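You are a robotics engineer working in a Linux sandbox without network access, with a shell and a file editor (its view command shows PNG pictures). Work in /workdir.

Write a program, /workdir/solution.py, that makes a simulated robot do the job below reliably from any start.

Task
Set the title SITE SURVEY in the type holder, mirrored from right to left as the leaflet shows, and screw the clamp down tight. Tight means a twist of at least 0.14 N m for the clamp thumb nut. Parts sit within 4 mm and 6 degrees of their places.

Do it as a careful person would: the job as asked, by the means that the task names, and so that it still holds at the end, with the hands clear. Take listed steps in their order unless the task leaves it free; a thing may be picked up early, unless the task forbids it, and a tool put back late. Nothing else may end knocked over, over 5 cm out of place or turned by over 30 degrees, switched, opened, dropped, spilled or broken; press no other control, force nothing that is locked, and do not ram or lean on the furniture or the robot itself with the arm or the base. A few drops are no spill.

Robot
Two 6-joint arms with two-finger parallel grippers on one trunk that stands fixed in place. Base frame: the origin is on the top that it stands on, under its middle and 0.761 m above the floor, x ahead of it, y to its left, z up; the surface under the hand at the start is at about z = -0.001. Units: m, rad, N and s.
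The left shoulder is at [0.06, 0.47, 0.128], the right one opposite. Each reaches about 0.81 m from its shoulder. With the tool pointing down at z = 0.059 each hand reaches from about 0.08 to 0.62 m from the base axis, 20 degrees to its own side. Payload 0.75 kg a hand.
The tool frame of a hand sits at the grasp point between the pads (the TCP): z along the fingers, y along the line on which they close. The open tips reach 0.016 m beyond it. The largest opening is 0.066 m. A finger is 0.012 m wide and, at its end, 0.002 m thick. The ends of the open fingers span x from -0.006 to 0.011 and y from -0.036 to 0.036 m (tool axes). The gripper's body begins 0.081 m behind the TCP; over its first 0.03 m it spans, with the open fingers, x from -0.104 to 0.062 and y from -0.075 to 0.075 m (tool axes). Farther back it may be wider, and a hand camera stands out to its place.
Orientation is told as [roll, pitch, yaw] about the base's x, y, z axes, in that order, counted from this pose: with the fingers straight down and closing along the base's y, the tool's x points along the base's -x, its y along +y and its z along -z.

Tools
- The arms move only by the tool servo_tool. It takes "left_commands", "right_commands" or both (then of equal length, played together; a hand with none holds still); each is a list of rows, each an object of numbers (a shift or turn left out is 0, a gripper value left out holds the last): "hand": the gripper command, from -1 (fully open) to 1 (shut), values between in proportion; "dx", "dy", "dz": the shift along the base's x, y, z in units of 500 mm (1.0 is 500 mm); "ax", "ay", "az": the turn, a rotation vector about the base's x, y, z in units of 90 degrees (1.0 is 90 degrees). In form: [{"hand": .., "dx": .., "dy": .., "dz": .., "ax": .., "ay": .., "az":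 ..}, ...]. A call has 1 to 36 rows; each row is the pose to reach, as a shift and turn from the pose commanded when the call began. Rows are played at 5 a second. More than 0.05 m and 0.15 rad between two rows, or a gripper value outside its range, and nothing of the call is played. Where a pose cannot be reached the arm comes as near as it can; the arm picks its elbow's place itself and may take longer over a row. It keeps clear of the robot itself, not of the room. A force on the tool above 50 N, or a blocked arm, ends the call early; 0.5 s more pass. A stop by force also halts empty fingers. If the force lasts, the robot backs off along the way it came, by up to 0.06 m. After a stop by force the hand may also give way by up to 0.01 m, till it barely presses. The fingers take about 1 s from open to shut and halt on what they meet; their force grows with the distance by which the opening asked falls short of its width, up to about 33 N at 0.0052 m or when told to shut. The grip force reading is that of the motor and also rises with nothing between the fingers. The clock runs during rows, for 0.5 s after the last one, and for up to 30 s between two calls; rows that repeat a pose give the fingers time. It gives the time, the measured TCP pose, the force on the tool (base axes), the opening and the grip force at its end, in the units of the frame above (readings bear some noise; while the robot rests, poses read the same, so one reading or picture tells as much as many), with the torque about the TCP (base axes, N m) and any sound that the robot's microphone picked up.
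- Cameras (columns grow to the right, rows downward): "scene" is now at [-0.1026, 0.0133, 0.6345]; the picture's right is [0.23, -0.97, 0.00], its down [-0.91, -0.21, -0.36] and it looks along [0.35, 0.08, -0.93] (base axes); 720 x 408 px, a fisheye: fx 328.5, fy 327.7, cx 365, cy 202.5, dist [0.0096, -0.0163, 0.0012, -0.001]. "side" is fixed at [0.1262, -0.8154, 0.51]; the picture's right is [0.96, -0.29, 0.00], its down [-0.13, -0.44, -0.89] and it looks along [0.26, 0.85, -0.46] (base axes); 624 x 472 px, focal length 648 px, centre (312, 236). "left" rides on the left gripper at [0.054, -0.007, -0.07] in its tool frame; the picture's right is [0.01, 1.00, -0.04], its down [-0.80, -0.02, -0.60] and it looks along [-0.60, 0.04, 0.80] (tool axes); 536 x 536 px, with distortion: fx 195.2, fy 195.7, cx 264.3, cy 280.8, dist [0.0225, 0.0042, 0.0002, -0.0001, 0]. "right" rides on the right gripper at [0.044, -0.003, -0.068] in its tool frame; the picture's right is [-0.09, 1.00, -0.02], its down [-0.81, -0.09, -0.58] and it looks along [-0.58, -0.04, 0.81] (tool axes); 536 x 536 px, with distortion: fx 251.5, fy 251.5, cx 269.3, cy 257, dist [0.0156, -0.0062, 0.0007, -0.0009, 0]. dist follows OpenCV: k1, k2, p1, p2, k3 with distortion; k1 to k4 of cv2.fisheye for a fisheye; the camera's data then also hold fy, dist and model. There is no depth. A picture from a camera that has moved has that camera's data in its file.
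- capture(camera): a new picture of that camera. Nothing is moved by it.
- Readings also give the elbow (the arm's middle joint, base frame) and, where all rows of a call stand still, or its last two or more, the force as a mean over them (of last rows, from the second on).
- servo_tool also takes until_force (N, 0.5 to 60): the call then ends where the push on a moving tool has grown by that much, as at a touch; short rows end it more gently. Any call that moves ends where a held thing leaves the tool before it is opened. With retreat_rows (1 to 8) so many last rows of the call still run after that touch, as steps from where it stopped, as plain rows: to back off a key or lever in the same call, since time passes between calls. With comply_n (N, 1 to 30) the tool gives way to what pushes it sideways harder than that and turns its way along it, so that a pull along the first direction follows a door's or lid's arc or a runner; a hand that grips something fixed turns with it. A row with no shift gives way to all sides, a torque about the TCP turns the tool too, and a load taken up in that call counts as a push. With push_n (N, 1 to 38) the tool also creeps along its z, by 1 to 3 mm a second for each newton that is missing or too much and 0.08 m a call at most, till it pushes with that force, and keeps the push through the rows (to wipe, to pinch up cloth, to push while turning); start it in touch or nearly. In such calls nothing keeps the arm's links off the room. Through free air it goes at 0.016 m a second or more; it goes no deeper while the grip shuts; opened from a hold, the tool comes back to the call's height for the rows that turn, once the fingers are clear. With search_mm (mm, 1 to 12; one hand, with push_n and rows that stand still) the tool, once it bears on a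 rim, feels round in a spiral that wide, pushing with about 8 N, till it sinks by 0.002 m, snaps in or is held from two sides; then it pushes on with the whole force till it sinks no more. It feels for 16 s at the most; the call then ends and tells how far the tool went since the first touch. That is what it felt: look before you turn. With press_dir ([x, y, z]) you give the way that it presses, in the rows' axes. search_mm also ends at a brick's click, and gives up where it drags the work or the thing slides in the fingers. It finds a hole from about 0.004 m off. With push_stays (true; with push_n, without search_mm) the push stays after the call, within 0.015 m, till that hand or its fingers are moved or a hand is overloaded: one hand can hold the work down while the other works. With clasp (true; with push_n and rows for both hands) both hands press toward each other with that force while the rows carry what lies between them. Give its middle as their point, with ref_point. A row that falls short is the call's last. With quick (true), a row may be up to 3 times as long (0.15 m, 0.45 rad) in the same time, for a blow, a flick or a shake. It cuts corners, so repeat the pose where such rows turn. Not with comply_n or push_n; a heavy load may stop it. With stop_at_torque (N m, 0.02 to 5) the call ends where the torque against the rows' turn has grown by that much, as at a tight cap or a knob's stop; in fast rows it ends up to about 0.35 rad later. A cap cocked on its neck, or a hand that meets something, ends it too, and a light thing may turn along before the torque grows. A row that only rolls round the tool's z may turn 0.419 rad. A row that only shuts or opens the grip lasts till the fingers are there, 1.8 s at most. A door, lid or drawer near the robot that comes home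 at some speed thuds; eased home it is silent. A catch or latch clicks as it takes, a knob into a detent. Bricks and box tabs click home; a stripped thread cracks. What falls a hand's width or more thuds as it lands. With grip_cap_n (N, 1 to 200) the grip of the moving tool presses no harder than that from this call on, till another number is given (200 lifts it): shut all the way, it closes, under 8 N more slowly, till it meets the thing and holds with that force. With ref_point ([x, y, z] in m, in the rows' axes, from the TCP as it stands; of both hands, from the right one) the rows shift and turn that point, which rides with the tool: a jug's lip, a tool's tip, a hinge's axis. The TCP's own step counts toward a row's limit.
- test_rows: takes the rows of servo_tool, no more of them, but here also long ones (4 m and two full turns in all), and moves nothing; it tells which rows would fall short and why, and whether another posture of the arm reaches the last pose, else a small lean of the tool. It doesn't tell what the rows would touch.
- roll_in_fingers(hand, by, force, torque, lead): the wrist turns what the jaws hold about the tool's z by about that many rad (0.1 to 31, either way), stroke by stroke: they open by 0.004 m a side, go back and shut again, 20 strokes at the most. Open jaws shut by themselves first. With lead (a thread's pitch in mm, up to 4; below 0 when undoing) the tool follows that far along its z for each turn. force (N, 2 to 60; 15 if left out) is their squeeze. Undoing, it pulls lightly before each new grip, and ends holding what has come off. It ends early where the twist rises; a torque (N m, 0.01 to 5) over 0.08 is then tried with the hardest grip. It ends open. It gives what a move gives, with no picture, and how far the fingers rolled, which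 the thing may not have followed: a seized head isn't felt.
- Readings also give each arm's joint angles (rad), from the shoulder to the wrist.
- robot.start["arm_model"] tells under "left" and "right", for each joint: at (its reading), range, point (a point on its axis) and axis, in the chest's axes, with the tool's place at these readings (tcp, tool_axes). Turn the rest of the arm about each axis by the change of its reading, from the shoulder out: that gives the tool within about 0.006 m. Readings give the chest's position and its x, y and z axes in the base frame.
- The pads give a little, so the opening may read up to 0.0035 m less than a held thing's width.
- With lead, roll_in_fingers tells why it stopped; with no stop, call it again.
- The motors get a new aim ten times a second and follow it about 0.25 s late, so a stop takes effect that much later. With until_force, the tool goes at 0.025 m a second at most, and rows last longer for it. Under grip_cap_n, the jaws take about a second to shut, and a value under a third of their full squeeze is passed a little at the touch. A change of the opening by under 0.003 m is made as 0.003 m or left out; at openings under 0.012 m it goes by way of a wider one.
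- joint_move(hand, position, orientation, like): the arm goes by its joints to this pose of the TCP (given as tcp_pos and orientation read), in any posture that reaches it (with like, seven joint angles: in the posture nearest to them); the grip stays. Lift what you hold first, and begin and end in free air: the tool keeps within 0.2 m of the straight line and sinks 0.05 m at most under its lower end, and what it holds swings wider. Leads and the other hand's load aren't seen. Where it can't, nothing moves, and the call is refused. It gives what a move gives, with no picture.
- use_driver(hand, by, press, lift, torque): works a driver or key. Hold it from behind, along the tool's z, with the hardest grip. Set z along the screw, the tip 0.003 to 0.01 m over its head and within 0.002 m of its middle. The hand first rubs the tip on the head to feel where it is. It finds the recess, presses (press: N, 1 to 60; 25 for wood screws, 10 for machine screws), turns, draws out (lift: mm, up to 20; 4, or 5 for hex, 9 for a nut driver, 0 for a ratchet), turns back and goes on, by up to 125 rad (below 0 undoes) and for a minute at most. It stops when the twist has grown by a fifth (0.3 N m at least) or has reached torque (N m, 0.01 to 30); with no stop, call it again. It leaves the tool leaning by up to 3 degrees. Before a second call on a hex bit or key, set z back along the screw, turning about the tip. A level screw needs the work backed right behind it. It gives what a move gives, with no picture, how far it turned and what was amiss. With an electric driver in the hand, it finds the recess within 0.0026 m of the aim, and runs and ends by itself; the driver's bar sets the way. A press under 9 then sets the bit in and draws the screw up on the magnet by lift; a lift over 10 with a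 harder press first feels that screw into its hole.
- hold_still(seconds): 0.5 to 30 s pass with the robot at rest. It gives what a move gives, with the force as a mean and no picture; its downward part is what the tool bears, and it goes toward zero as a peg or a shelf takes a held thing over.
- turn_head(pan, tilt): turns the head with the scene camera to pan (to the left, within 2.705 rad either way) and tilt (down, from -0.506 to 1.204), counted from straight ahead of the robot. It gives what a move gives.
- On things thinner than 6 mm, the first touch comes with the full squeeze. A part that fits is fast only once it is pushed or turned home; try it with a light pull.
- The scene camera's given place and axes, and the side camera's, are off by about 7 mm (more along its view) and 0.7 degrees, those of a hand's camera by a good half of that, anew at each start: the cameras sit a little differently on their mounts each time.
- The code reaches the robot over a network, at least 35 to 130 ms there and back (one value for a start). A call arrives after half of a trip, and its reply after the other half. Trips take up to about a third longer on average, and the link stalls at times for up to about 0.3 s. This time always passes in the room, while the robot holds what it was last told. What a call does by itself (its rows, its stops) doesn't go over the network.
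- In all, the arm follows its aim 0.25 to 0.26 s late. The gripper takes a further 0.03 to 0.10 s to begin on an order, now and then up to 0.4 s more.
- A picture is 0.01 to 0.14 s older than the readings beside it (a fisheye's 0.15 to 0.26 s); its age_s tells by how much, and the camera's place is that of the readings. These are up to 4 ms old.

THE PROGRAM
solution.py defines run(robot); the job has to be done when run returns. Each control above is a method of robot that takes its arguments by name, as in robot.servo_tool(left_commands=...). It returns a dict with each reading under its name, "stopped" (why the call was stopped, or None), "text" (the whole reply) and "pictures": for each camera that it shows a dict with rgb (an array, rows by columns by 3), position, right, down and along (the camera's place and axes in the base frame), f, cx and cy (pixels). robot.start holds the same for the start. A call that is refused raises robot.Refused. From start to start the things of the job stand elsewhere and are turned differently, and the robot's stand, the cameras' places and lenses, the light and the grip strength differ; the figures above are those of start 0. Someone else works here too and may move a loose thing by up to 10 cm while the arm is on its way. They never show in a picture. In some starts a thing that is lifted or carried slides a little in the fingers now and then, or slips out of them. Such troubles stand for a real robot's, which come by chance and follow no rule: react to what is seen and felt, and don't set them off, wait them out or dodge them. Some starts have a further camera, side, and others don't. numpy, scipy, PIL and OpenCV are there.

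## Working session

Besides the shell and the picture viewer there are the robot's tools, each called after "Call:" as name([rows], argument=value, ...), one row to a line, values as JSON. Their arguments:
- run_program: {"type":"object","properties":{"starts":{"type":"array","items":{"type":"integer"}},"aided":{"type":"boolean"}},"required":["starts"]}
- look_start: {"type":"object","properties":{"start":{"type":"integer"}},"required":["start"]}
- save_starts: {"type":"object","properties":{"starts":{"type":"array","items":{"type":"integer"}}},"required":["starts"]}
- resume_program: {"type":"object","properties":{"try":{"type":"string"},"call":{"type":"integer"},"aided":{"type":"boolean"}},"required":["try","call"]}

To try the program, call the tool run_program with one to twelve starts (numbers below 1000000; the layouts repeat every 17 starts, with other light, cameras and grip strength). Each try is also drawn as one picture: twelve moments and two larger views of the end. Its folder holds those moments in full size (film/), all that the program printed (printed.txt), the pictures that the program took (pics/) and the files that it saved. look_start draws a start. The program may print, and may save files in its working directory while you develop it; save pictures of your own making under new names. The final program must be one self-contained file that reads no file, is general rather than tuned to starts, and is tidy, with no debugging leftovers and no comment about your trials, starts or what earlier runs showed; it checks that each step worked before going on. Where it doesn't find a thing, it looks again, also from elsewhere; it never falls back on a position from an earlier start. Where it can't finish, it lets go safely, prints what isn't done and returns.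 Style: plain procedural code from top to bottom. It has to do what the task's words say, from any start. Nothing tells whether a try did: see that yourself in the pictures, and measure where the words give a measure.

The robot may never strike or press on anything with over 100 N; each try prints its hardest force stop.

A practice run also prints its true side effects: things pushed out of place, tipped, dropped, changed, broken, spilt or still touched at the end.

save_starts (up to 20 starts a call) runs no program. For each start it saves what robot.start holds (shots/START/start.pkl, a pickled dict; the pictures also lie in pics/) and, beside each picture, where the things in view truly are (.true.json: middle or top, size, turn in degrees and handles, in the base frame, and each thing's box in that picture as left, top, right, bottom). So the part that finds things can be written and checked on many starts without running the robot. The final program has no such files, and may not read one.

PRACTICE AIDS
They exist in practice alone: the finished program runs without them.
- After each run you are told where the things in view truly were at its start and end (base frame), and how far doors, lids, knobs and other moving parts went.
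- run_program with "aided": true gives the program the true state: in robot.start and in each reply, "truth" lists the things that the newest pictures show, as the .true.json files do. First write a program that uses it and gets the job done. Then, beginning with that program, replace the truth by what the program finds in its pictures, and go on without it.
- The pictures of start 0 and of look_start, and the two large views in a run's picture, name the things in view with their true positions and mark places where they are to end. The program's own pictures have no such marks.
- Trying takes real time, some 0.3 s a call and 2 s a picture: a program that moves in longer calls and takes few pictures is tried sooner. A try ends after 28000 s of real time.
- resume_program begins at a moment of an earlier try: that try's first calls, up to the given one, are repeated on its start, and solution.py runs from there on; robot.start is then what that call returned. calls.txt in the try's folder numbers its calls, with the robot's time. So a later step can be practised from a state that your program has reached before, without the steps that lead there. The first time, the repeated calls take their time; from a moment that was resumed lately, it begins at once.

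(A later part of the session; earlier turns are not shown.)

View /workdir/pics/sides.png

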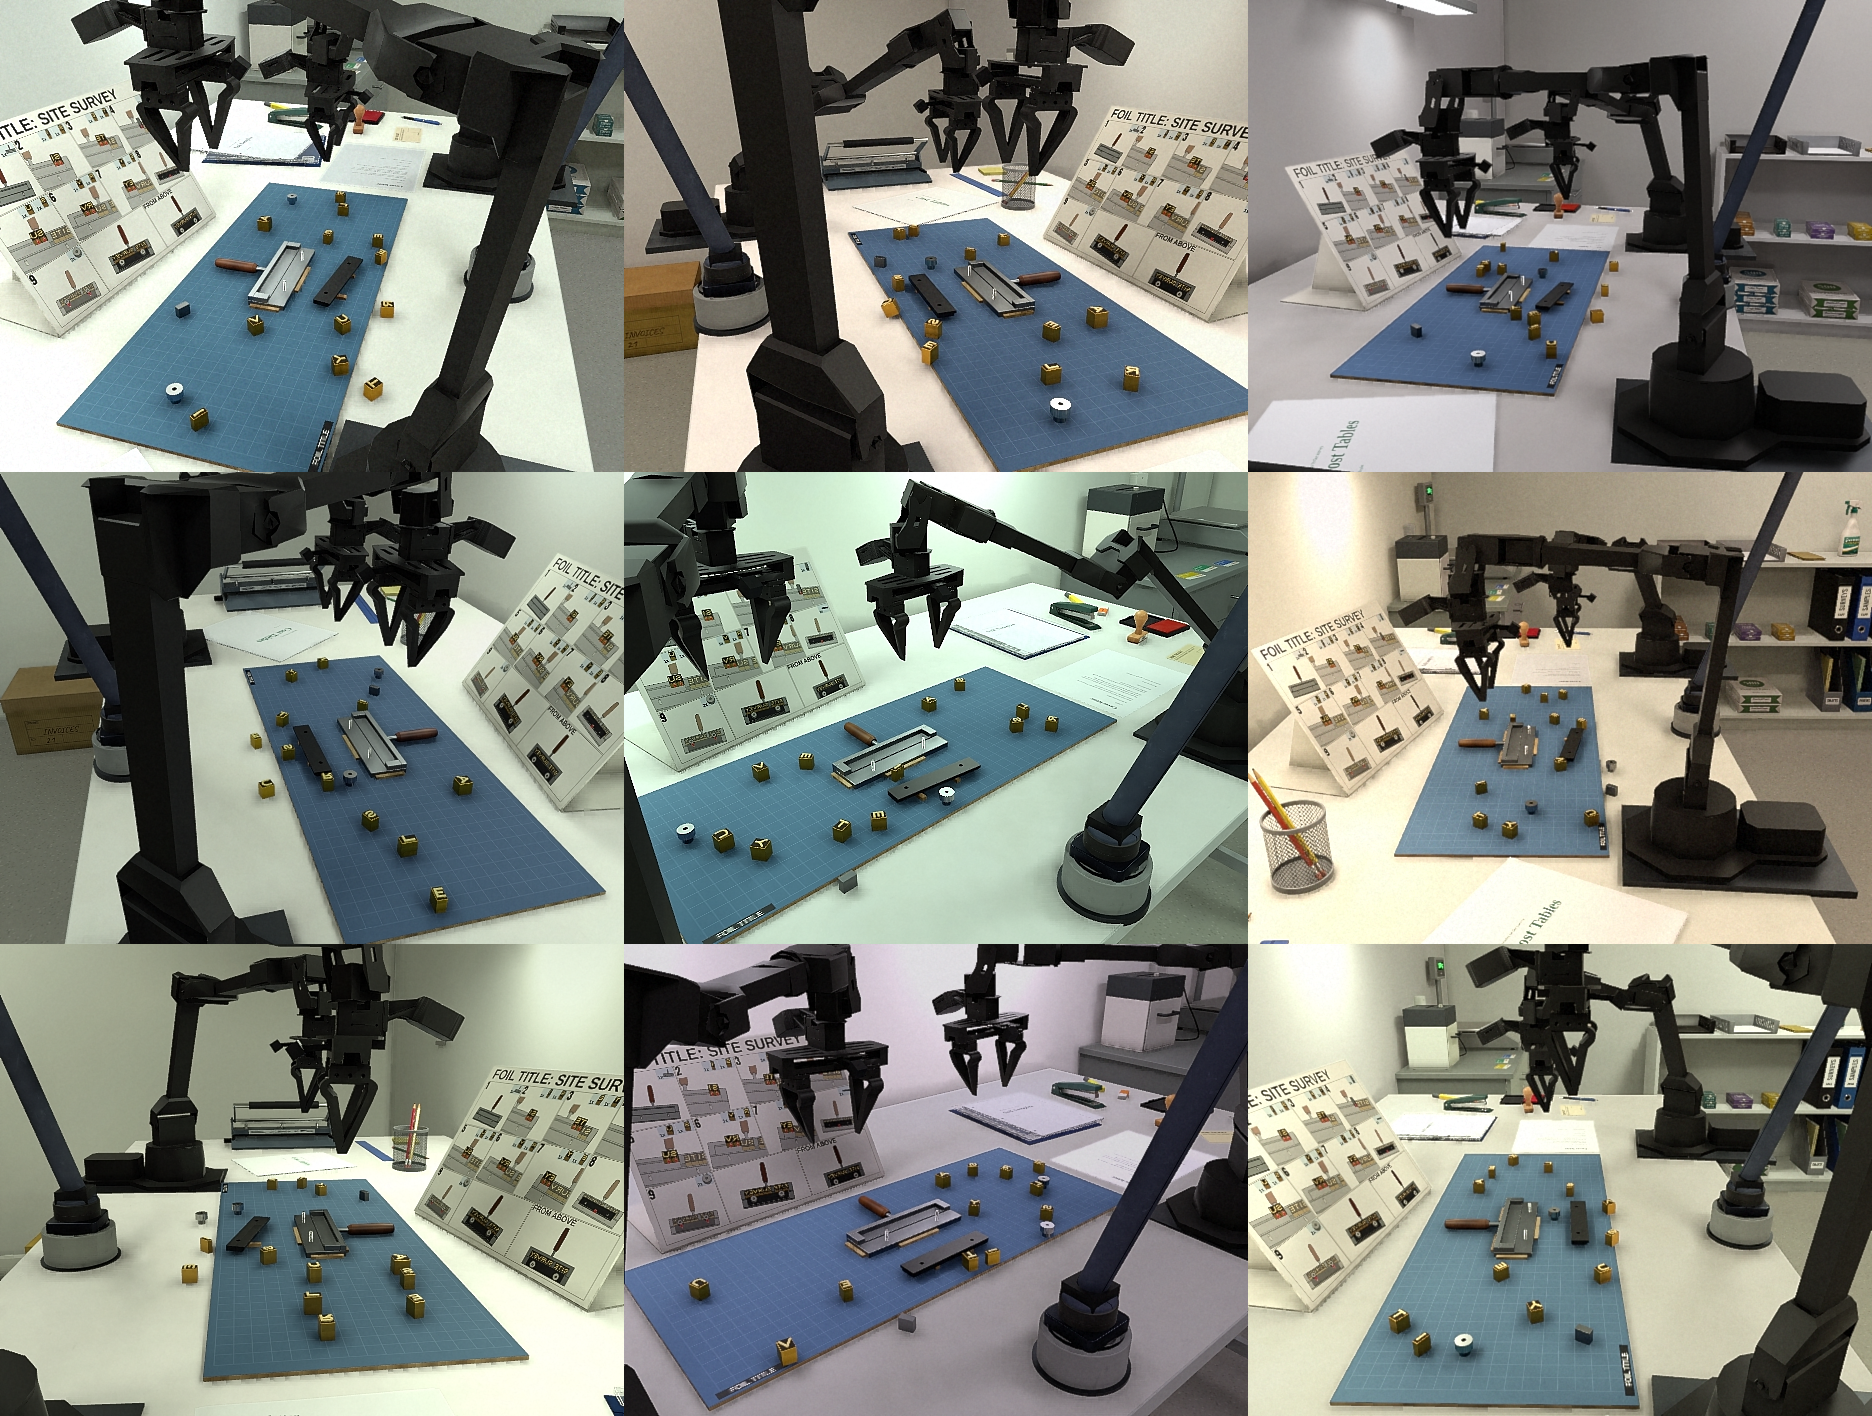

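```bash
cd /workdir; mkdir -p dev; cat > dev/base.py <<'E'
import numpy as np, cv2, time, pickle
from scipy.spatial.transform import Rotation as Rot
R0=np.diag([-1.0,1.0,-1.0])
S={}
def rot_of(rpy): return Rot.from_euler('xyz',rpy).as_matrix()@R0
def init(robot):
    S['robot']=robot; S['last']=robot.start; S['cmd']={}
    for h in ('left','right'):
        S['cmd'][h]=pose(h)
def pose(h,r=None):
    r=r or S['last']
    return np.array(r[h+'_tcp_pos'],float),rot_of(r[h+'_orientation'])
def move(h,p=None,R=None,hand=None,step=0.03,astep=0.12,hold=0,**kw):
    while True:
        p0,Rc=S['cmd'][h]
        p=p0 if p is None else np.array(p,float); R=Rc if R is None else R
        d=p-p0; rv=Rot.from_matrix(R@Rc.T).as_rotvec()
        n=max(1,int(np.ceil(max(np.linalg.norm(d)/step,np.linalg.norm(rv)/astep))))
        m=min(n,36-hold)
        rows=[]
        for i in list(range(1,m+1))+[m]*hold:
            a=d*i/n/0.5; b=rv*i/n/(np.pi/2)
            row=dict(dx=a[0],dy=a[1],dz=a[2],ax=b[0],ay=b[1],az=b[2])
            if hand is not None: row['hand']=hand
            rows.append({k:float(v) for k,v in row.items()})
        r=S['robot'].servo_tool(**{h+'_commands':rows},**kw)
        S['last']=r
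        S['cmd'][h]=(p0+d*m/n,Rot.from_rotvec(rv*m/n).as_matrix()@Rc)
        if r['stopped']:
            print('stopped',r['text']); return r
        if m==n: return r
def snap(cam,name):
    r=S['robot'].capture(camera=cam)
    pickle.dump(dict(r=r,last={k:v for k,v in S['last'].items() if k!='pictures'},cmd=S['cmd']),open(name+'.pkl','wb'))
    return r
E
cat dev/base.py > solution.py; cat >> solution.py <<'E'
def run(robot):
    init(robot)
    print([a for a in dir(robot) if not a.startswith('_')])
    print(robot.start.get('truth'))
    r=move('left',[0.28,0.3,0.22],rot_of([0,0,0]))
    print(r['text'],list(r.keys()),list(r['pictures']))
    r=move('right',[0.45,0.02,0.2],rot_of([0,-0.5,0]))
    print(r['text'],S['cmd'])
    r=snap('right','a'); print(r['text'],list(r.keys()))
    for i,(y,z) in enumerate([(0.12,0.2),(-0.06,0.2),(-0.06,0.13),(0.12,0.13),(0.1,0.08),(-0.04,0.08)]):
        r=move('right',[0.47+z*0.45,y,z],rot_of([0,-0.5,0]))
        print(r['right_tcp_pos'],r['right_orientation'],S['cmd']['right'][0])
        snap('right','leaf%d'%i)
    move('right',[0.42,0.02,0.12],rot_of([0,0,0]))
    move('right',[0.40,0.025,0.08],rot_of([0,0,0]))
    snap('right','hold0')
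    move('right',[0.40,0.025,0.08],rot_of([0,0.6,0]))
    snap('right','hold1')
    move('right',[0.40,-0.03,0.07],rot_of([0,0,1.57]))
    snap('right','hold2')
    move('right',[0.28,-0.05,0.07],rot_of([0,0,1.57]))
    snap('right','bar')
    move('right',[0.26,0.0,0.07],rot_of([0,-0.3,0]))
    snap('right','bar2')
    move('right',[0.44,-0.15,0.06],rot_of([0,0,0]))
    snap('right','let')
    move('right',[0.45,-0.3,0.05],rot_of([0,0,0]))
    snap('right','nut')
    move('right',[0.3,-0.3,0.2],rot_of([0,0,0]),hand=1)
    snap('right','shut')
    robot.turn_head(pan=0,tilt=0.9)
    snap('scene','sc')
E
```

```text
(no output)
```

Call:
run_program(starts=[0], aided=true)

```text
start 0: the program ran to its end; ended at 33 s after 34 calls; force stops 0; side effects: none; picture: runs/002_start0/film.png
truly, at the start (base frame, m): brass s letter middle [0.383, -0.282, 0.016], turned 154.0 degrees; brass i letter middle [0.362, 0.159, 0.016], turned 36.0 degrees; brass t letter middle [0.437, 0.267, 0.016], turned 73.0 degrees; brass e letter middle [0.226, 0.098, 0.016], turned -64.0 degrees; word spacer middle [0.221, 0.199, 0.014], turned 101.0 degrees; brass s letter middle [0.261, -0.182, 0.016], turned -6.0 degrees; brass u letter middle [0.317, -0.001, 0.016], turned 112.0 degrees; brass r letter middle [0.494, -0.171, 0.016], turned -120.0 degrees; brass v letter middle [0.233, 0.249, 0.016], turned -53.0 degrees; brass e letter middle [0.442, -0.14, 0.016], turned -171.0 degrees; brass y letter middle [0.342, 0.238, 0.016], turned -144.0 degrees; type clamp bar middle [0.269, 0.012, 0.015], turned 91.0 degrees; clamp thumb nut middle [0.271, 0.282, 0.015], turned 47.0 degrees; clamp thumb nut middle [0.458, -0.309, 0.015], turned -178.0 degrees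; type holder middle [0.429, 0.025, 0.019], turned -87.0 degrees; type job board middle [0.381, 0.023, 0.005], turned -87.0 degrees
truly, at the end (base frame, m): brass s letter middle [0.383, -0.282, 0.016], turned 154.0 degrees; brass i letter middle [0.362, 0.159, 0.016], turned 36.0 degrees; brass t letter middle [0.437, 0.267, 0.016], turned 73.0 degrees; brass e letter middle [0.226, 0.098, 0.016], turned -64.0 degrees; word spacer middle [0.221, 0.199, 0.014], turned 101.0 degrees; brass s letter middle [0.261, -0.182, 0.016], turned -6.0 degrees; brass u letter middle [0.317, -0.001, 0.016], turned 112.0 degrees; brass r letter middle [0.494, -0.171, 0.016], turned -120.0 degrees; brass v letter middle [0.233, 0.249, 0.016], turned -53.0 degrees; brass e letter middle [0.442, -0.14, 0.016], turned -171.0 degrees; brass y letter middle [0.342, 0.238, 0.016], turned -144.0 degrees; type clamp bar middle [0.269, 0.012, 0.015], turned 91.0 degrees; clamp thumb nut middle [0.271, 0.282, 0.015], turned 47.0 degrees; clamp thumb nut middle [0.458, -0.309, 0.015], turned -178.0 degrees; summary sheet middle [0.356, -0.534, -0.001], its own corners [[0.259, -0.681, -0.001], [0.474, -0.666, -0.001], [0.454, -0.387, -0.001], [0.239, -0.403, -0.001]], 100% lying open; cover letter middle [0.357, -0.535, 0.0], its own corners [[0.257, -0.68, -0.001], [0.473, -0.669, 0.0], [0.458, -0.39, 0.0], [0.242, -0.402, -0.001]], 100% lying open
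truly, parts that move: appendix page stack edge turns from 0 (shut) to 40 (open) degrees: 0 at the start, 0 to 0 on the way, 0 at the end
rn about the tool's z of: [3.665, -2.269]
chest position: [0.0001, -0.0003, 0.1281]
chest axes: [[1.0, 0.0, 0.0], [0.0, 1.0, 0.0], [0.0, 0.0, 1.0]]
head pan, tilt: [0.227, 1.201] ['stopped', 'text', 'time', 'left_tcp_pos', 'left_orientation', 'left_contact_force', 'left_torque', 'left_finger_gap', 'left_grasp_force', 'left_joint angles', 'left_elbow', 'right_tcp_pos', 'right_orientation', 'right_contact_force', 'right_torque', 'right_finger_gap', 'right_grasp_force', 'right_joint angles', 'right_elbow', "left joints allow a turn about the tool's z of", 'chest position', 'chest axes', 'head pan, tilt', 'truth', 'pictures'] []
time: 4.3
left_tcp_pos: [0.2806, 0.296, 0.2249]
left_orientation: [-0.005, 0.004, 0.005]
left_contact_force: [4.9, -4.9, 2.5]
left_torque: [-0.01, -0.06, 0.12]
left_finger_gap: 0.066
left_grasp_force: 0.1
left_joint angles: [0.663, -0.258, 0.0, 1.859, 0.007, 1.541, 0.667]
left_elbow: [0.045, 0.482, 0.433]
right_tcp_pos: [0.4354, -0.0046, 0.2026]
right_orientation: [-0.007, -0.44, 0.007]
right_contact_force: [-1.3, -3.6, 0.8]
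right_torque: [0.12, -0.03, -0.01]
right_finger_gap: 0.066
right_grasp_force: 0.0
right_joint angles: [1.014, 0.925, 0.0, 0.225, -0.377, 1.74, 0.897]
right_elbow: [0.2058, -0.2359, 0.2612]
right hand out of reach, approached as far as the arm can: row 9 (row 9: the arm is stretched; short by 0.027 m and 0.052 rad)
right joints allow a turn about the tool's z of: [2.094, -3.84]
chest position: [0.0001, -0.0003, 0.1281]
chest axes: [[1.0, 0.0, 0.0], [0.0, 1.0, 0.0], [0.0, 0.0, 1.0]]
head pan, tilt: [0.227, 1.201] {'left': (array([0.28, 0.3 , 0.22]), array([[-1.00000000e+00,  6.48300472e-20, -3.77311729e-18],
       [-3.18755140e-20,  1.00000000e+00,  2.48260887e-18],
       [-3.04153420e-19, -2.48260887e-18, -1.00000000e+00]])), 'right': (array([0.45, 0.02, 0.2 ]), array([[-8.77582562e-01, -2.29624602e-18,  4.79425539e-01],
       [-8.77623669e-19,  1.00000000e+00, -3.39919647e-18],
       [-4.79425539e-01, -4.73012198e-19, -8.77582562e-01]]))}
taken ['stopped', 'text', 'taken', 'truth', 'pictures']
[0.4353, -0.0045, 0.2028] [-0.007, -0.44, 0.007] [0.56 0.12 0.2 ]
[0.4351, -0.1806, 0.2002] [-0.009, -0.435, 0.011] [ 0.56 -0.06  0.2 ]
[0.4026, -0.1843, 0.1328] [-0.009, -0.435, 0.012] [ 0.5285 -0.06    0.13  ]
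[0.4025, -0.0063, 0.132] [-0.01, -0.443, 0.012] [0.5285 0.12   0.13  ]
[0.3798, -0.0255, 0.0749] [-0.024, -0.435, 0.019] [0.506 0.1   0.08 ]
[0.3765, -0.1609, 0.084] [-0.009, -0.438, 0.012] [ 0.506 -0.04   0.08 ]
```

```bash
cd /workdir; ls runs/002_start0 runs/002_start0/pics runs/002_start0/film; cat runs/002_start0/calls.txt | cut -c1-200; head -c 6000 runs/002_start0/printed.txt
```

```text
runs/002_start0:
a.pkl
bar.pkl
bar2.pkl
calls.txt
film
film.png
hold0.pkl
hold1.pkl
hold2.pkl
leaf0.pkl
leaf1.pkl
leaf2.pkl
leaf3.pkl
leaf4.pkl
leaf5.pkl
let.pkl
nut.pkl
pics
printed.txt
sc.pkl
shut.pkl
solution.py

runs/002_start0/film:
00_0s.png
01_5s.png
02_5s.png
03_10s.png
04_16s.png
05_21s.png
06_21s.png
07_26s.png
08_32s.png
09_33s.png
10_33s.png
11_33s.png

runs/002_start0/pics:
000_left.json
000_left.png
000_right.json
000_right.png
000_scene.json
000_scene.png
000_side.json
000_side.png
003_right.json
003_right.png
006_right.json
006_right.png
008_right.json
008_right.png
010_right.json
010_right.png
013_right.json
013_right.png
015_right.json
015_right.png
017_right.json
017_right.png
021_right.json
021_right.png
023_right.json
023_right.png
026_right.json
026_right.png
028_right.json
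028_right.png
031_right.json
031_right.png
033_right.json
033_right.png
035_right.json
035_right.png
038_right.json
038_right.png
040_scene.json
040_scene.png
1 2.0 s servo_tool
2 4.3 s servo_tool
3 4.4 s capture
4 5.2 s servo_tool
5 5.2 s capture
6 7.2 s servo_tool
7 7.2 s capture
8 8.4 s servo_tool
9 8.4 s capture
10 10.2 s servo_tool
11 10.3 s capture
12 11.2 s servo_tool
13 11.3 s capture
14 12.9 s servo_tool
15 13.0 s capture
16 14.6 s servo_tool
17 15.5 s servo_tool
18 15.6 s capture
19 17.2 s servo_tool
20 17.2 s capture
21 20.6 s servo_tool
22 20.7 s capture
23 22.2 s servo_tool
24 22.3 s capture
25 25.7 s servo_tool
26 25.7 s capture
27 27.9 s servo_tool
28 27.9 s capture
29 29.7 s servo_tool
30 29.8 s capture
31 31.9 s servo_tool
32 32.0 s capture
33 33.3 s turn_head
34 33.3 s capture
['Refused', 'start']
[{'name': 'brass s letter', 'centre': [0.383, -0.282, 0.016], 'size': [0.015, 0.021, 0.023], 'yaw': 154.0, 'tilt': 0, 'foot_top_z': [0.005, 0.028]}, {'name': 'brass i letter', 'centre': [0.362, 0.159, 0.016], 'size': [0.009, 0.021, 0.023], 'yaw': 36.0, 'tilt': 0, 'foot_top_z': [0.005, 0.028]}, {'name': 'brass t letter', 'centre': [0.437, 0.267, 0.016], 'size': [0.016, 0.021, 0.023], 'yaw': 73.0, 'tilt': 0, 'foot_top_z': [0.005, 0.028]}, {'name': 'brass e letter', 'centre': [0.226, 0.098, 0.016], 'size': [0.013, 0.021, 0.023], 'yaw': -64.0, 'tilt': 0, 'foot_top_z': [0.005, 0.028]}, {'name': 'word spacer', 'centre': [0.221, 0.199, 0.014], 'size': [0.011, 0.021, 0.019], 'yaw': 101.0, 'tilt': 0, 'foot_top_z': [0.005, 0.023]}, {'name': 'brass s letter', 'centre': [0.261, -0.182, 0.016], 'size': [0.015, 0.021, 0.023], 'yaw': -6.0, 'tilt': 0, 'foot_top_z': [0.005, 0.028]}, {'name': 'brass u letter', 'centre': [0.317, -0.001, 0.016], 'size': [0.017, 0.021, 0.023], 'yaw':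 112.0, 'tilt': 0, 'foot_top_z': [0.005, 0.028]}, {'name': 'brass r letter', 'centre': [0.494, -0.171, 0.016], 'size': [0.016, 0.021, 0.023], 'yaw': -120.0, 'tilt': 0, 'foot_top_z': [0.005, 0.028]}, {'name': 'brass v letter', 'centre': [0.233, 0.249, 0.016], 'size': [0.018, 0.021, 0.023], 'yaw': -53.0, 'tilt': 0, 'foot_top_z': [0.005, 0.028]}, {'name': 'brass e letter', 'centre': [0.442, -0.14, 0.016], 'size': [0.013, 0.021, 0.023], 'yaw': -171.0, 'tilt': 0, 'foot_top_z': [0.005, 0.028]}, {'name': 'brass y letter', 'centre': [0.342, 0.238, 0.016], 'size': [0.017, 0.021, 0.023], 'yaw': -144.0, 'tilt': 0, 'foot_top_z': [0.005, 0.028]}, {'name': 'type clamp bar', 'centre': [0.269, 0.012, 0.015], 'size': [0.154, 0.03, 0.008], 'yaw': 91.0, 'tilt': 0, 'foot_top_z': [0.011, 0.019]}, {'name': 'clamp thumb nut', 'centre': [0.271, 0.282, 0.015], 'size': [0.022, 0.022, 0.02], 'yaw': 47.0, 'tilt': 0, 'foot_top_z': [0.005, 0.024]}, {'name': 'clamp thumb nut', 'centre': [0.458, -0.309, 0.015], 'size': [0.022, 0.022, 0.02], 'yaw': -178.0, 'tilt': 0, 'foot_top_z': [0.005, 0.024]}, {'name': 'type holder', 'centre': [0.429, 0.025, 0.019], 'size': [0.19, 0.16, 0.029], 'yaw': -87.0, 'tilt': 0, 'foot_top_z': [0.005, 0.033]}, {'name': 'type job board', 'centre': [0.381, 0.023, 0.005], 'size': [0.789, 0.335, 0.012], 'yaw': -87.0, 'tilt': 0, 'foot_top_z': [-0.001, 0.011]}]
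time: 2.0
left_tcp_pos: [0.2811, 0.2958, 0.2252]
left_orientation: [-0.007, 0.002, 0.005]
left_contact_force: [3.6, -4.1, 3.1]
left_torque: [0.03, -0.07, 0.09]
left_finger_gap: 0.066
left_grasp_force: 0.1
left_joint angles: [0.663, -0.257, 0.0, 1.855, 0.007, 1.541, 0.667]
left_elbow: [0.0452, 0.481, 0.433]
right_tcp_pos: [0.3094, -0.1723, 0.2822]
right_orientation: [-0.017, 0.01, 0.005]
right_contact_force: [-1.7, -2.7, -2.3]
right_torque: [0.04, -0.01, 0.05]
right_finger_gap: 0.066
right_grasp_force: 0.1
right_joint angles: [0.874, 0.134, 0.0, 1.218, -0.002, 1.808, 0.869]
right_elbow: [0.1239, -0.394, 0.4169]
left joints allow a turn about the tool's z of: [3.665, -2.269]
chest position: [0.0001, -0.0003, 0.1281]
chest axes: [[1.0, 0.0, 0.0], [0.0, 1.0, 0.0], [0.0, 0.0, 1.0]]
head pan, tilt: [0.227, 1.201] ['stopped', 'text', 'time', 'left_tcp_pos', 'left_orientation', 'left_contact_force', 'left_torque', 'left_finger_gap', 'left_grasp_force', 'left_joint angles', 'left_elbow', 'right_tcp_pos', 'right_orientation', 'right_contact_force', 'right_torque', 'right_finger_gap', 'right_grasp_force', 'right_joint angles', 'right_elbow', "left joints allow a turn about the tool's z of", 'chest position', 'chest axes', 'head pan, tilt', 'truth', 'pictures'] []
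time: 4.3
left_tcp_pos: [0.2806, 0.296, 0.2249]
left_orientation: [-0.005, 0.004, 0.005]
left_contact_force: [4.9, -4.9, 2.5]
left_torque: [-0.01, -0.06, 0.12]
left_finger_gap: 0.066
left_grasp_force: 0.1
left_joint angles: [0.663, -0.258, 0.0, 1.859, 0.007, 1.541, 0.667]
left_elbow: [0.045, 0.482, 0.433]
right_tcp_pos: [0.4354, -0.0046, 0.2026]
right_orientation: [-0.007, -0.44, 0.007]
right_contact_force: [-1.3, -3.6, 0.8]
right_torque: [0.12, -0.03, -0.01]
right_finger_gap: 0.066
right_grasp_force: 0.0
right_joint angles: [1.014, 0.925, 0.0, 0.225, -0.377, 1.74, 0.897]
right_elbow: [0.2058, -0.2359, 0.2612]
right hand out of reach, approached as far as the arm can: row 9 (row 9: the arm is stretched; short by 0.027 m and 0.052 rad)
right joints allow a turn about the tool's z of: [2.094, -3.84]
chest position: [0.0001, -0.0003, 0.1281]
chest axes: [[1.0, 0.0, 0.0], [0.0, 1.0, 0.0], [0.0, 0.0, 1.0]]
head pan, tilt: [0.227, 1.201] {'left': (array([0.28, 0.3 , 0.22]), array([[-1.00000000e+00,  6.48300472e-20, -3.77311729e-18],
       [-3.18755140e-20,  1.00000000e+00,  2.48260887e-18],
       [-3.04153420e-19, -2.48260887e-18, -1.00000000e+00]])), 'right': (array([0.45, 0.02, 0.2 ]), array([[-8.77582562e-01, -2.29624602e-18,  4.79425539e-01],
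       [-8.77623669e-19,  1.00000000e+00, -3.39919647e-18],
       [-4.79425539e-01, -4.73012198e-19, -8.77582562e-01]]))}
taken ['stopped', 'text', 'taken', 'truth', 'pictures']
[0.4353, -0.0045, 0.2028] [-0.007, -0.44, 0.007] [0.56 0.12 0.2 ]
[0.4351, -0.1806, 0.2002] [-0.009, -0.435, 0.011] [ 0.56 -0.06  0.2 ]
[0.4026, -0.1843, 0.1328] [-0.009, -0.435, 0.012] [ 0.5285 -0.06    0.13  ]
[0.4025, -0.0063, 0.132] [-0.01, -0.443, 0.012] [0.5285 0.12   0.13  ]
[0.3798, -0.0255, 0.0749] [-0.024, -0.435, 0.019] [0.506 0.1   0.08 ]
[0.3765, -0.1609, 0.084] [-0.009, -0.438, 0.012] [ 0.506 -0.04   0.08 ]
```

View /workdir/runs/002_start0/film.png

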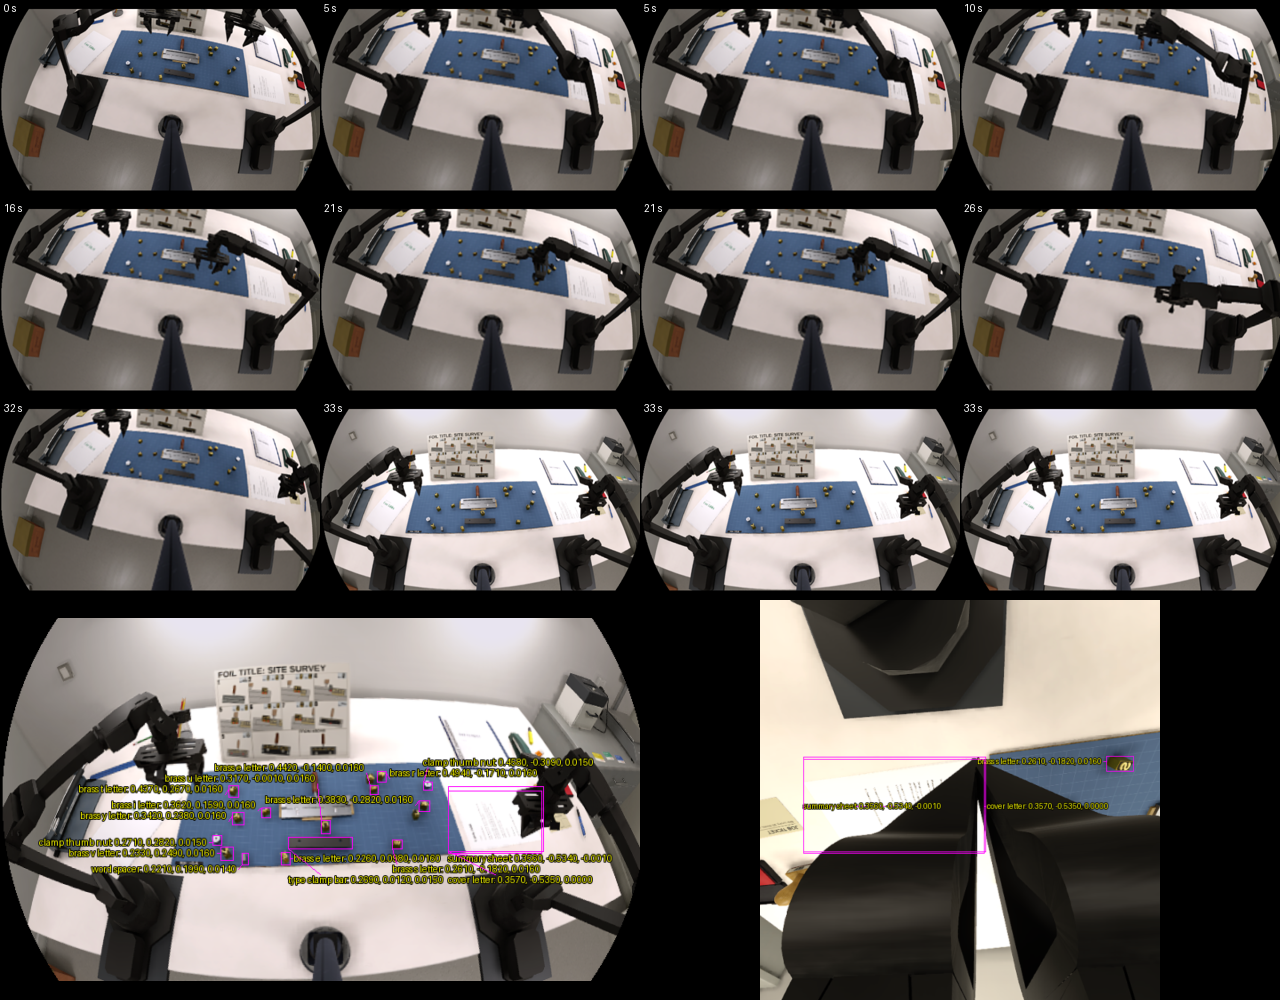

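```bash
cd /workdir; python3 -c "
from PIL import Image
W=Image.new('RGB',(536*3,536*2))
for i,s in enumerate(['003','013','015','021','023','026']):
    W.paste(Image.open(f'runs/002_start0/pics/{s}_right.png').rotate(180),((i%3)*536,(i//3)*536))
W.save('pics/m.png')
"
```

```text
(no output)
```

View /workdir/pics/m.png

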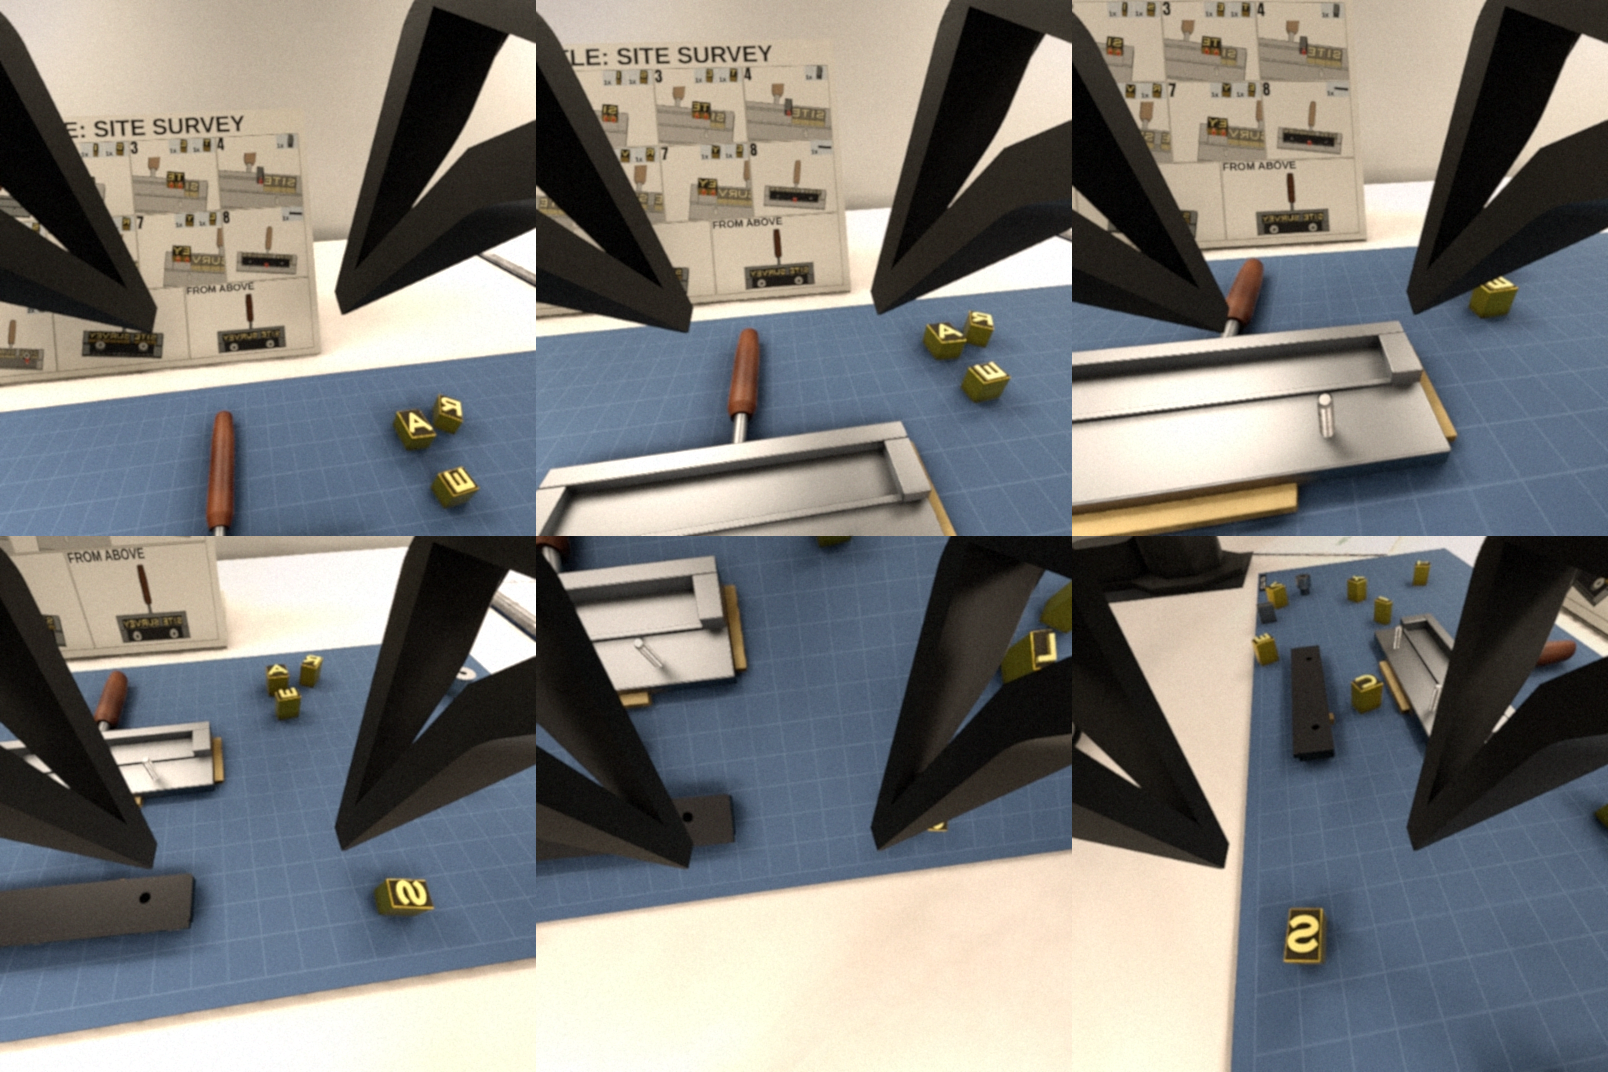

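```bash
cd /workdir; cat > dev/kin.py <<'E'
import numpy as np, cv2, time, pickle
from scipy.spatial.transform import Rotation as Rot
R0=np.diag([-1.0,1.0,-1.0])
SIDE={'left':1.0,'right':-1.0}
UPPER,FORE,HAND,CRANK=np.hypot(0.06,0.3),0.3,0.2,np.arctan2(0.06,0.3)
def rv(v): return Rot.from_rotvec(v).as_matrix()
def rx(a): return rv([a,0,0])
def ry(a): return rv([0,a,0])
def rz(a): return rv([0,0,a])
def logr(R): return Rot.from_matrix(R).as_rotvec()
def rot_of(rpy): return Rot.from_euler('xyz',rpy).as_matrix()@R0
def shoulder(h): return np.array([0.06,0.47*SIDE[h],0.128])
def fk(h,q):
    m=-SIDE[h]
    A=rz(m*q[0]); B=A@ry(q[1]+q[2])
    w=shoulder(h)+A@ry(q[1]+CRANK)@[0,0,UPPER]+B@[0,0,FORE]
    R=B@rz(m*q[3])@ry(q[4])@rz(m*q[5])
    return w+R[:,2]*HAND,R
def ik(h,p,R):
    m=-SIDE[h]
    w=p-R[:,2]*HAND-shoulder(h); d=np.linalg.norm(w)
    if d>=UPPER+FORE: return None
    az=np.arctan2(w[1],w[0])
    bend=np.arccos((d*d-UPPER**2-FORE**2)/(2*UPPER*FORE))
    up=np.arctan2(np.hypot(w[0],w[1]),w[2])-np.arctan2(FORE*np.sin(bend),UPPER+FORE*np.cos(bend))
    W=(rz(az)@ry(up+bend)).T@R
    return np.array([m*az,up-CRANK,bend+CRANK,m*np.arctan2(W[1,2],W[0,2]),np.arccos(np.clip(W[2,2],-1,1)),m*np.arctan2(W[2,1],-W[2,0])])
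E
cat > dev/t1.py <<'E'
from kin import *
np.set_printoptions(precision=4,suppress=True)
for s in range(0,17,2):
    d=pickle.load(open(f'../shots/{s}/start.pkl','rb'))
    print(s,d['chest position'],d['chest axes'])
    for h in SIDE:
        q=np.delete(d[h+'_joint angles'],2)
        p,R=np.array(d[h+'_tcp_pos']),rot_of(d[h+'_orientation'])
        c=d['pictures'][h]
        print('  ',ik(h,p,R)-q,fk(h,q)[0]-p, R.T@(c['position']-p),R.T@c['along'],R.T@c['right'])
E
cd dev; python3 t1.py
```

```text
0 [0.0001, -0.0003, 0.1281] [[1.0, -0.0002, 0.0], [0.0002, 1.0, 0.0], [0.0, 0.0, 1.0]]
   [ 0.0009 -0.0017  0.0005 -0.0007  0.0014  0.0007] [ 0.0005 -0.0003 -0.0006] [ 0.0529 -0.0065 -0.0696] [-0.5994  0.0389  0.7995] [ 0.0114  0.9992 -0.04  ]
   [ 0.0015 -0.0007  0.0018 -0.0012  0.0005  0.0012] [0.0006 0.0001 0.0002] [ 0.0437 -0.0038 -0.0672] [-0.5788 -0.0363  0.8147] [-0.0903  0.9957 -0.0198]
2 [0.0001, 0.0, 0.128] [[1.0, -0.0001, 0.0], [0.0001, 1.0, 0.0], [0.0, 0.0, 1.0]]
   [ 0.0006 -0.0012 -0.0016 -0.002   0.0016 -0.0006] [ 0.0001 -0.0003 -0.0011] [ 0.0455  0.0021 -0.0701] [-0.6036  0.0162  0.7971] [0.0878 0.995  0.0463]
   [ 0.0009 -0.0036  0.002   0.0002 -0.0004  0.0001] [ 0.0008  0.0002 -0.0006] [ 0.0545  0.0012 -0.0716] [-0.6071  0.0251  0.7942] [-0.0527  0.996  -0.0717]
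4 [-0.0002, 0.0001, 0.1281] [[1.0, 0.0001, 0.0], [-0.0001, 1.0, 0.0], [0.0, 0.0, 1.0]]
   [-0.     -0.0029  0.0015  0.0006  0.0005  0.001 ] [ 0.0004 -0.0004 -0.001 ] [ 0.0489  0.0028 -0.0715] [-0.5777  0.0855  0.8118] [ 0.0869  0.9953 -0.043 ]
   [ 0.0002 -0.0008  0.0004  0.0008 -0.001   0.0002] [ 0.0001 -0.0002 -0.0002] [ 0.0522  0.0033 -0.0687] [-0.4978 -0.0683  0.8646] [-0.1553  0.9877 -0.0113]
6 [0.0, 0.0, 0.1281] [[1.0, -0.0004, 0.0], [0.0004, 1.0, 0.0], [0.0, 0.0, 1.0]]
   [-0.0006 -0.0013 -0.0004  0.0007 -0.0005  0.0003] [-0.     -0.0001 -0.0005] [ 0.0455  0.0012 -0.0677] [-0.5992 -0.0275  0.8002] [0.0215 0.9985 0.0505]
   [ 0.0008  0.0009 -0.0027 -0.0005  0.0036 -0.0018] [ 0.0005  0.0002 -0.0003] [ 0.0506 -0.0028 -0.0706] [-0.5424  0.0171  0.8399] [-0.0531  0.997  -0.0545]
8 [0.0, 0.0001, 0.1279] [[1.0, 0.0, 0.0], [0.0, 1.0, 0.0], [0.0, 0.0, 1.0]]
   [ 0.0003 -0.0004  0.0016 -0.0025 -0.      0.0021] [-0.0001 -0.0005  0.0003] [ 0.0501  0.     -0.0713] [-0.5606 -0.0203  0.8278] [0.0824 0.9934 0.0801]
   [ 0.0014 -0.0031  0.0021 -0.0004 -0.0014  0.0013] [ 0.0006 -0.0001 -0.0007] [ 0.0482  0.0002 -0.0689] [-0.5982 -0.0342  0.8006] [-0.0342  0.9993  0.0171]
10 [0.0001, -0.0001, 0.1279] [[1.0, 0.0, 0.0], [0.0, 1.0, 0.0], [0.0, 0.0, 1.0]]
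   [ 0.0003 -0.0016  0.0023 -0.0018 -0.0008  0.0012] [ 0.0001 -0.0005  0.0001] [ 0.0549 -0.0004 -0.0703] [-0.5468  0.0348  0.8366] [0.1128 0.9931 0.0326]
   [-0.0004 -0.0002  0.0006 -0.0003  0.0007  0.0005] [-0.      0.0004  0.0001] [ 0.0495 -0.0007 -0.0704] [-0.6133  0.0135  0.7898] [0.0322 0.9995 0.0079]
12 [-0.0, -0.0001, 0.1277] [[1.0, -0.0003, 0.0], [0.0003, 1.0, 0.0], [0.0, 0.0, 1.0]]
   [ 0.0002 -0.0017  0.0021 -0.0016 -0.0012  0.0002] [-0.     -0.0003 -0.0003] [ 0.0456  0.0034 -0.0681] [-0.6163  0.0393  0.7865] [0.1028 0.9942 0.0307]
   [ 0.0001 -0.0008 -0.001  -0.0006 -0.0005  0.0019] [-0.0001 -0.     -0.0006] [ 0.0565 -0.0019 -0.0724] [-0.5571 -0.0019  0.8303] [-0.0434  0.9987 -0.0268]
14 [0.0001, -0.0, 0.128] [[1.0, 0.0, 0.0], [0.0, 1.0, 0.0], [0.0, 0.0, 1.0]]
   [ 0.0004 -0.0025  0.0002 -0.0015  0.0001  0.0024] [ 0.0001 -0.0003 -0.0009] [ 0.0554 -0.     -0.0722] [-0.6346  0.0462  0.7714] [0.1116 0.9932 0.0324]
   [-0.0006 -0.002   0.0017  0.0001 -0.0008  0.0016] [ 0.      0.0004 -0.0004] [ 0.0438  0.0042 -0.0676] [-0.6215 -0.041   0.7824] [0.0104 0.9981 0.0605]
16 [0.0001, 0.0001, 0.1279] [[1.0, 0.0, 0.0], [0.0, 1.0, 0.0], [0.0, 0.0, 1.0]]
   [ 0.0006 -0.0011  0.0003 -0.0007  0.0011 -0.0002] [ 0.0004 -0.0003 -0.0003] [ 0.0495 -0.0052 -0.0727] [-0.5913  0.0725  0.8033] [ 0.053   0.9973 -0.0509]
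   [-0.0007 -0.0017  0.     -0.0012  0.0003  0.0012] [-0.0003  0.0005 -0.0008] [ 0.047   0.003  -0.0703] [-0.6259  0.0272  0.7795] [-0.0724  0.993  -0.0928]
```

Call:
save_starts(starts=[17,18,19,20,1000,5003,77777])

```text
shots/17: start.pkl, pics/000_scene.true.json, pics/000_right.true.json, pics/000_left.true.json, pics/000_side.true.json
shots/18: start.pkl, pics/000_scene.true.json, pics/000_right.true.json, pics/000_left.true.json, pics/000_side.true.json
shots/19: start.pkl, pics/000_scene.true.json, pics/000_right.true.json, pics/000_left.true.json, pics/000_side.true.json
shots/20: start.pkl, pics/000_scene.true.json, pics/000_right.true.json, pics/000_left.true.json, pics/000_side.true.json
shots/1000: start.pkl, pics/000_scene.true.json, pics/000_right.true.json, pics/000_left.true.json, pics/000_side.true.json
shots/5003: start.pkl, pics/000_scene.true.json, pics/000_right.true.json, pics/000_left.true.json, pics/000_side.true.json
shots/77777: start.pkl, pics/000_scene.true.json, pics/000_right.true.json, pics/000_left.true.json, pics/000_side.true.json
```

```bash
cd /workdir; cat > dev/truth.py <<'E'
import json,glob
def truth(s):
    th={}
    for f in glob.glob(f'/workdir/shots/{s}/pics/*.true.json'):
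        for t in json.load(open(f))['things']:
            th[(t['name'],tuple(t['centre']))]=t
    return [t for k,t in sorted(th.items())]
E
cd dev; python3 -c "
from truth import *
for s in [17,19,20,1000,5003,77777]:
    print('==',s,s%17)
    for a,b in zip(truth(s),truth(s%17)):
        print(a['name'][:14],a['centre'],a['size'][0],a['yaw'],a['tilt'],'|',b['centre'],b['size'][0],b['yaw'],b['tilt'])
" | awk 'NR<36 || /==|type|tilt| 90 /'
```

```text
== 17 0
brass a letter [0.483, -0.135, 0.016] 0.02 -87.0 0 | [0.226, 0.098, 0.016] 0.013 -64.0 0
brass e letter [0.226, 0.098, 0.016] 0.013 -64.0 0 | [0.442, -0.14, 0.016] 0.013 -171.0 0
brass e letter [0.442, -0.14, 0.016] 0.013 -171.0 0 | [0.362, 0.159, 0.016] 0.009 36.0 0
brass i letter [0.362, 0.159, 0.016] 0.009 36.0 0 | [0.494, -0.171, 0.016] 0.016 -120.0 0
brass l letter [0.351, -0.251, 0.017] 0.013 -87.0 0 | [0.261, -0.182, 0.016] 0.015 -6.0 0
brass r letter [0.494, -0.171, 0.016] 0.016 -120.0 0 | [0.383, -0.282, 0.016] 0.015 154.0 0
brass s letter [0.261, -0.182, 0.016] 0.015 -6.0 0 | [0.437, 0.267, 0.016] 0.016 73.0 0
brass s letter [0.383, -0.282, 0.016] 0.015 154.0 0 | [0.317, -0.001, 0.016] 0.017 112.0 0
brass t letter [0.437, 0.267, 0.016] 0.016 73.0 0 | [0.233, 0.249, 0.016] 0.018 -53.0 0
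brass u letter [0.317, -0.001, 0.016] 0.017 112.0 0 | [0.342, 0.238, 0.016] 0.017 -144.0 0
brass v letter [0.233, 0.249, 0.016] 0.018 -53.0 0 | [0.271, 0.282, 0.015] 0.022 47.0 0
brass y letter [0.342, 0.238, 0.016] 0.017 -144.0 0 | [0.458, -0.309, 0.015] 0.022 -178.0 0
clamp thumb nu [0.271, 0.282, 0.015] 0.022 47.0 0 | [0.269, 0.012, 0.015] 0.154 91.0 0
clamp thumb nu [0.458, -0.309, 0.015] 0.022 -178.0 0 | [0.429, 0.025, 0.019] 0.19 -87.0 0
type clamp bar [0.269, 0.012, 0.015] 0.154 91.0 0 | [0.381, 0.023, 0.005] 0.789 -87.0 0
word spacer [0.221, 0.199, 0.014] 0.011 101.0 0 | [0.221, 0.199, 0.014] 0.011 101.0 0
== 19 2
brass e letter [0.229, -0.219, 0.01] 0.013 129.0 0 | [0.229, -0.219, 0.01] 0.013 129.0 0
brass e letter [0.4, -0.223, 0.01] 0.013 21.0 0 | [0.4, -0.223, 0.01] 0.013 21.0 0
brass i letter [0.416, 0.092, 0.01] 0.009 -137.0 0 | [0.416, 0.092, 0.01] 0.009 -137.0 0
brass r letter [0.427, -0.353, 0.01] 0.016 -37.0 0 | [0.427, -0.353, 0.01] 0.016 -37.0 0
brass s letter [0.253, 0.007, 0.01] 0.014 5.0 0 | [0.253, 0.007, 0.01] 0.014 5.0 0
brass s letter [0.254, -0.161, 0.01] 0.014 45.0 0 | [0.254, -0.161, 0.01] 0.014 45.0 0
brass t letter [0.51, 0.145, 0.01] 0.015 89.0 0 | [0.51, 0.145, 0.01] 0.015 89.0 0
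brass u letter [0.219, -0.071, 0.007] 0.016 65.0 25 | [0.219, -0.071, 0.007] 0.016 65.0 24
brass v letter [0.362, 0.263, 0.01] 0.017 58.0 0 | [0.362, 0.263, 0.01] 0.017 58.0 0
brass y letter [0.327, 0.253, 0.01] 0.017 -152.0 0 | [0.327, 0.253, 0.01] 0.017 -152.0 0
clamp thumb nu [0.318, -0.378, 0.008] 0.021 75.0 0 | [0.318, -0.378, 0.008] 0.021 75.0 0
clamp thumb nu [0.333, 0.075, 0.008] 0.021 121.0 0 | [0.333, 0.075, 0.008] 0.021 121.0 0
type clamp bar [0.289, -0.049, 0.008] 0.149 -91.0 0 | [0.289, -0.049, 0.008] 0.149 -91.0 0
type holder [0.439, -0.051, 0.013] 0.184 -91.0 0 | [0.439, -0.051, 0.013] 0.184 -91.0 0
type job board [0.393, -0.05, -0.001] 0.764 -91.0 0 | [0.393, -0.05, -0.001] 0.764 -91.0 0
word spacer [0.251, 0.115, 0.008] 0.01 -134.0 0 | [0.252, 0.115, 0.008] 0.01 -134.0 0
== 20 3
brass y letter [0.206, 0.134, 0.01] 0.017 -73.0 90 | [0.208, 0.135, 0.01] 0.017 -72.0 90
type clamp bar [0.295, 0.043, 0.015] 0.152 78.0 0 | [0.295, 0.043, 0.015] 0.152 78.0 0
type holder [0.439, 0.027, 0.019] 0.188 -93.0 0 | [0.439, 0.028, 0.019] 0.188 -93.0 0
type job board [0.392, 0.03, 0.005] 0.78 -93.0 0 | [0.392, 0.03, 0.005] 0.78 -93.0 0
== 1000 14
type clamp bar [0.261, 0.072, 0.015] 0.148 -98.0 0 | [0.261, 0.072, 0.015] 0.148 -98.0 0
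== 5003 5
type clamp bar [0.292, 0.0, 0.009] 0.154 83.0 0 | [0.292, 0.0, 0.009] 0.154 83.0 0
type holder [0.441, 0.0, 0.013] 0.19 -92.0 0 | [0.441, 0.0, 0.013] 0.19 -92.0 0
type job board [0.393, 0.001, -0.001] 0.788 -92.0 0 | [0.393, 0.001, -0.001] 0.788 -92.0 0
== 77777 2
brass u letter [0.207, -0.065, 0.003] 0.016 65.0 90 | [0.219, -0.071, 0.007] 0.016 65.0 24
type clamp bar [0.289, -0.049, 0.008] 0.149 -91.0 0 | [0.289, -0.049, 0.008] 0.149 -91.0 0
type holder [0.439, -0.051, 0.013] 0.184 -91.0 0 | [0.439, -0.051, 0.013] 0.184 -91.0 0
type job board [0.393, -0.05, -0.001] 0.764 -91.0 0 | [0.393, -0.05, -0.001] 0.764 -91.0 0
```

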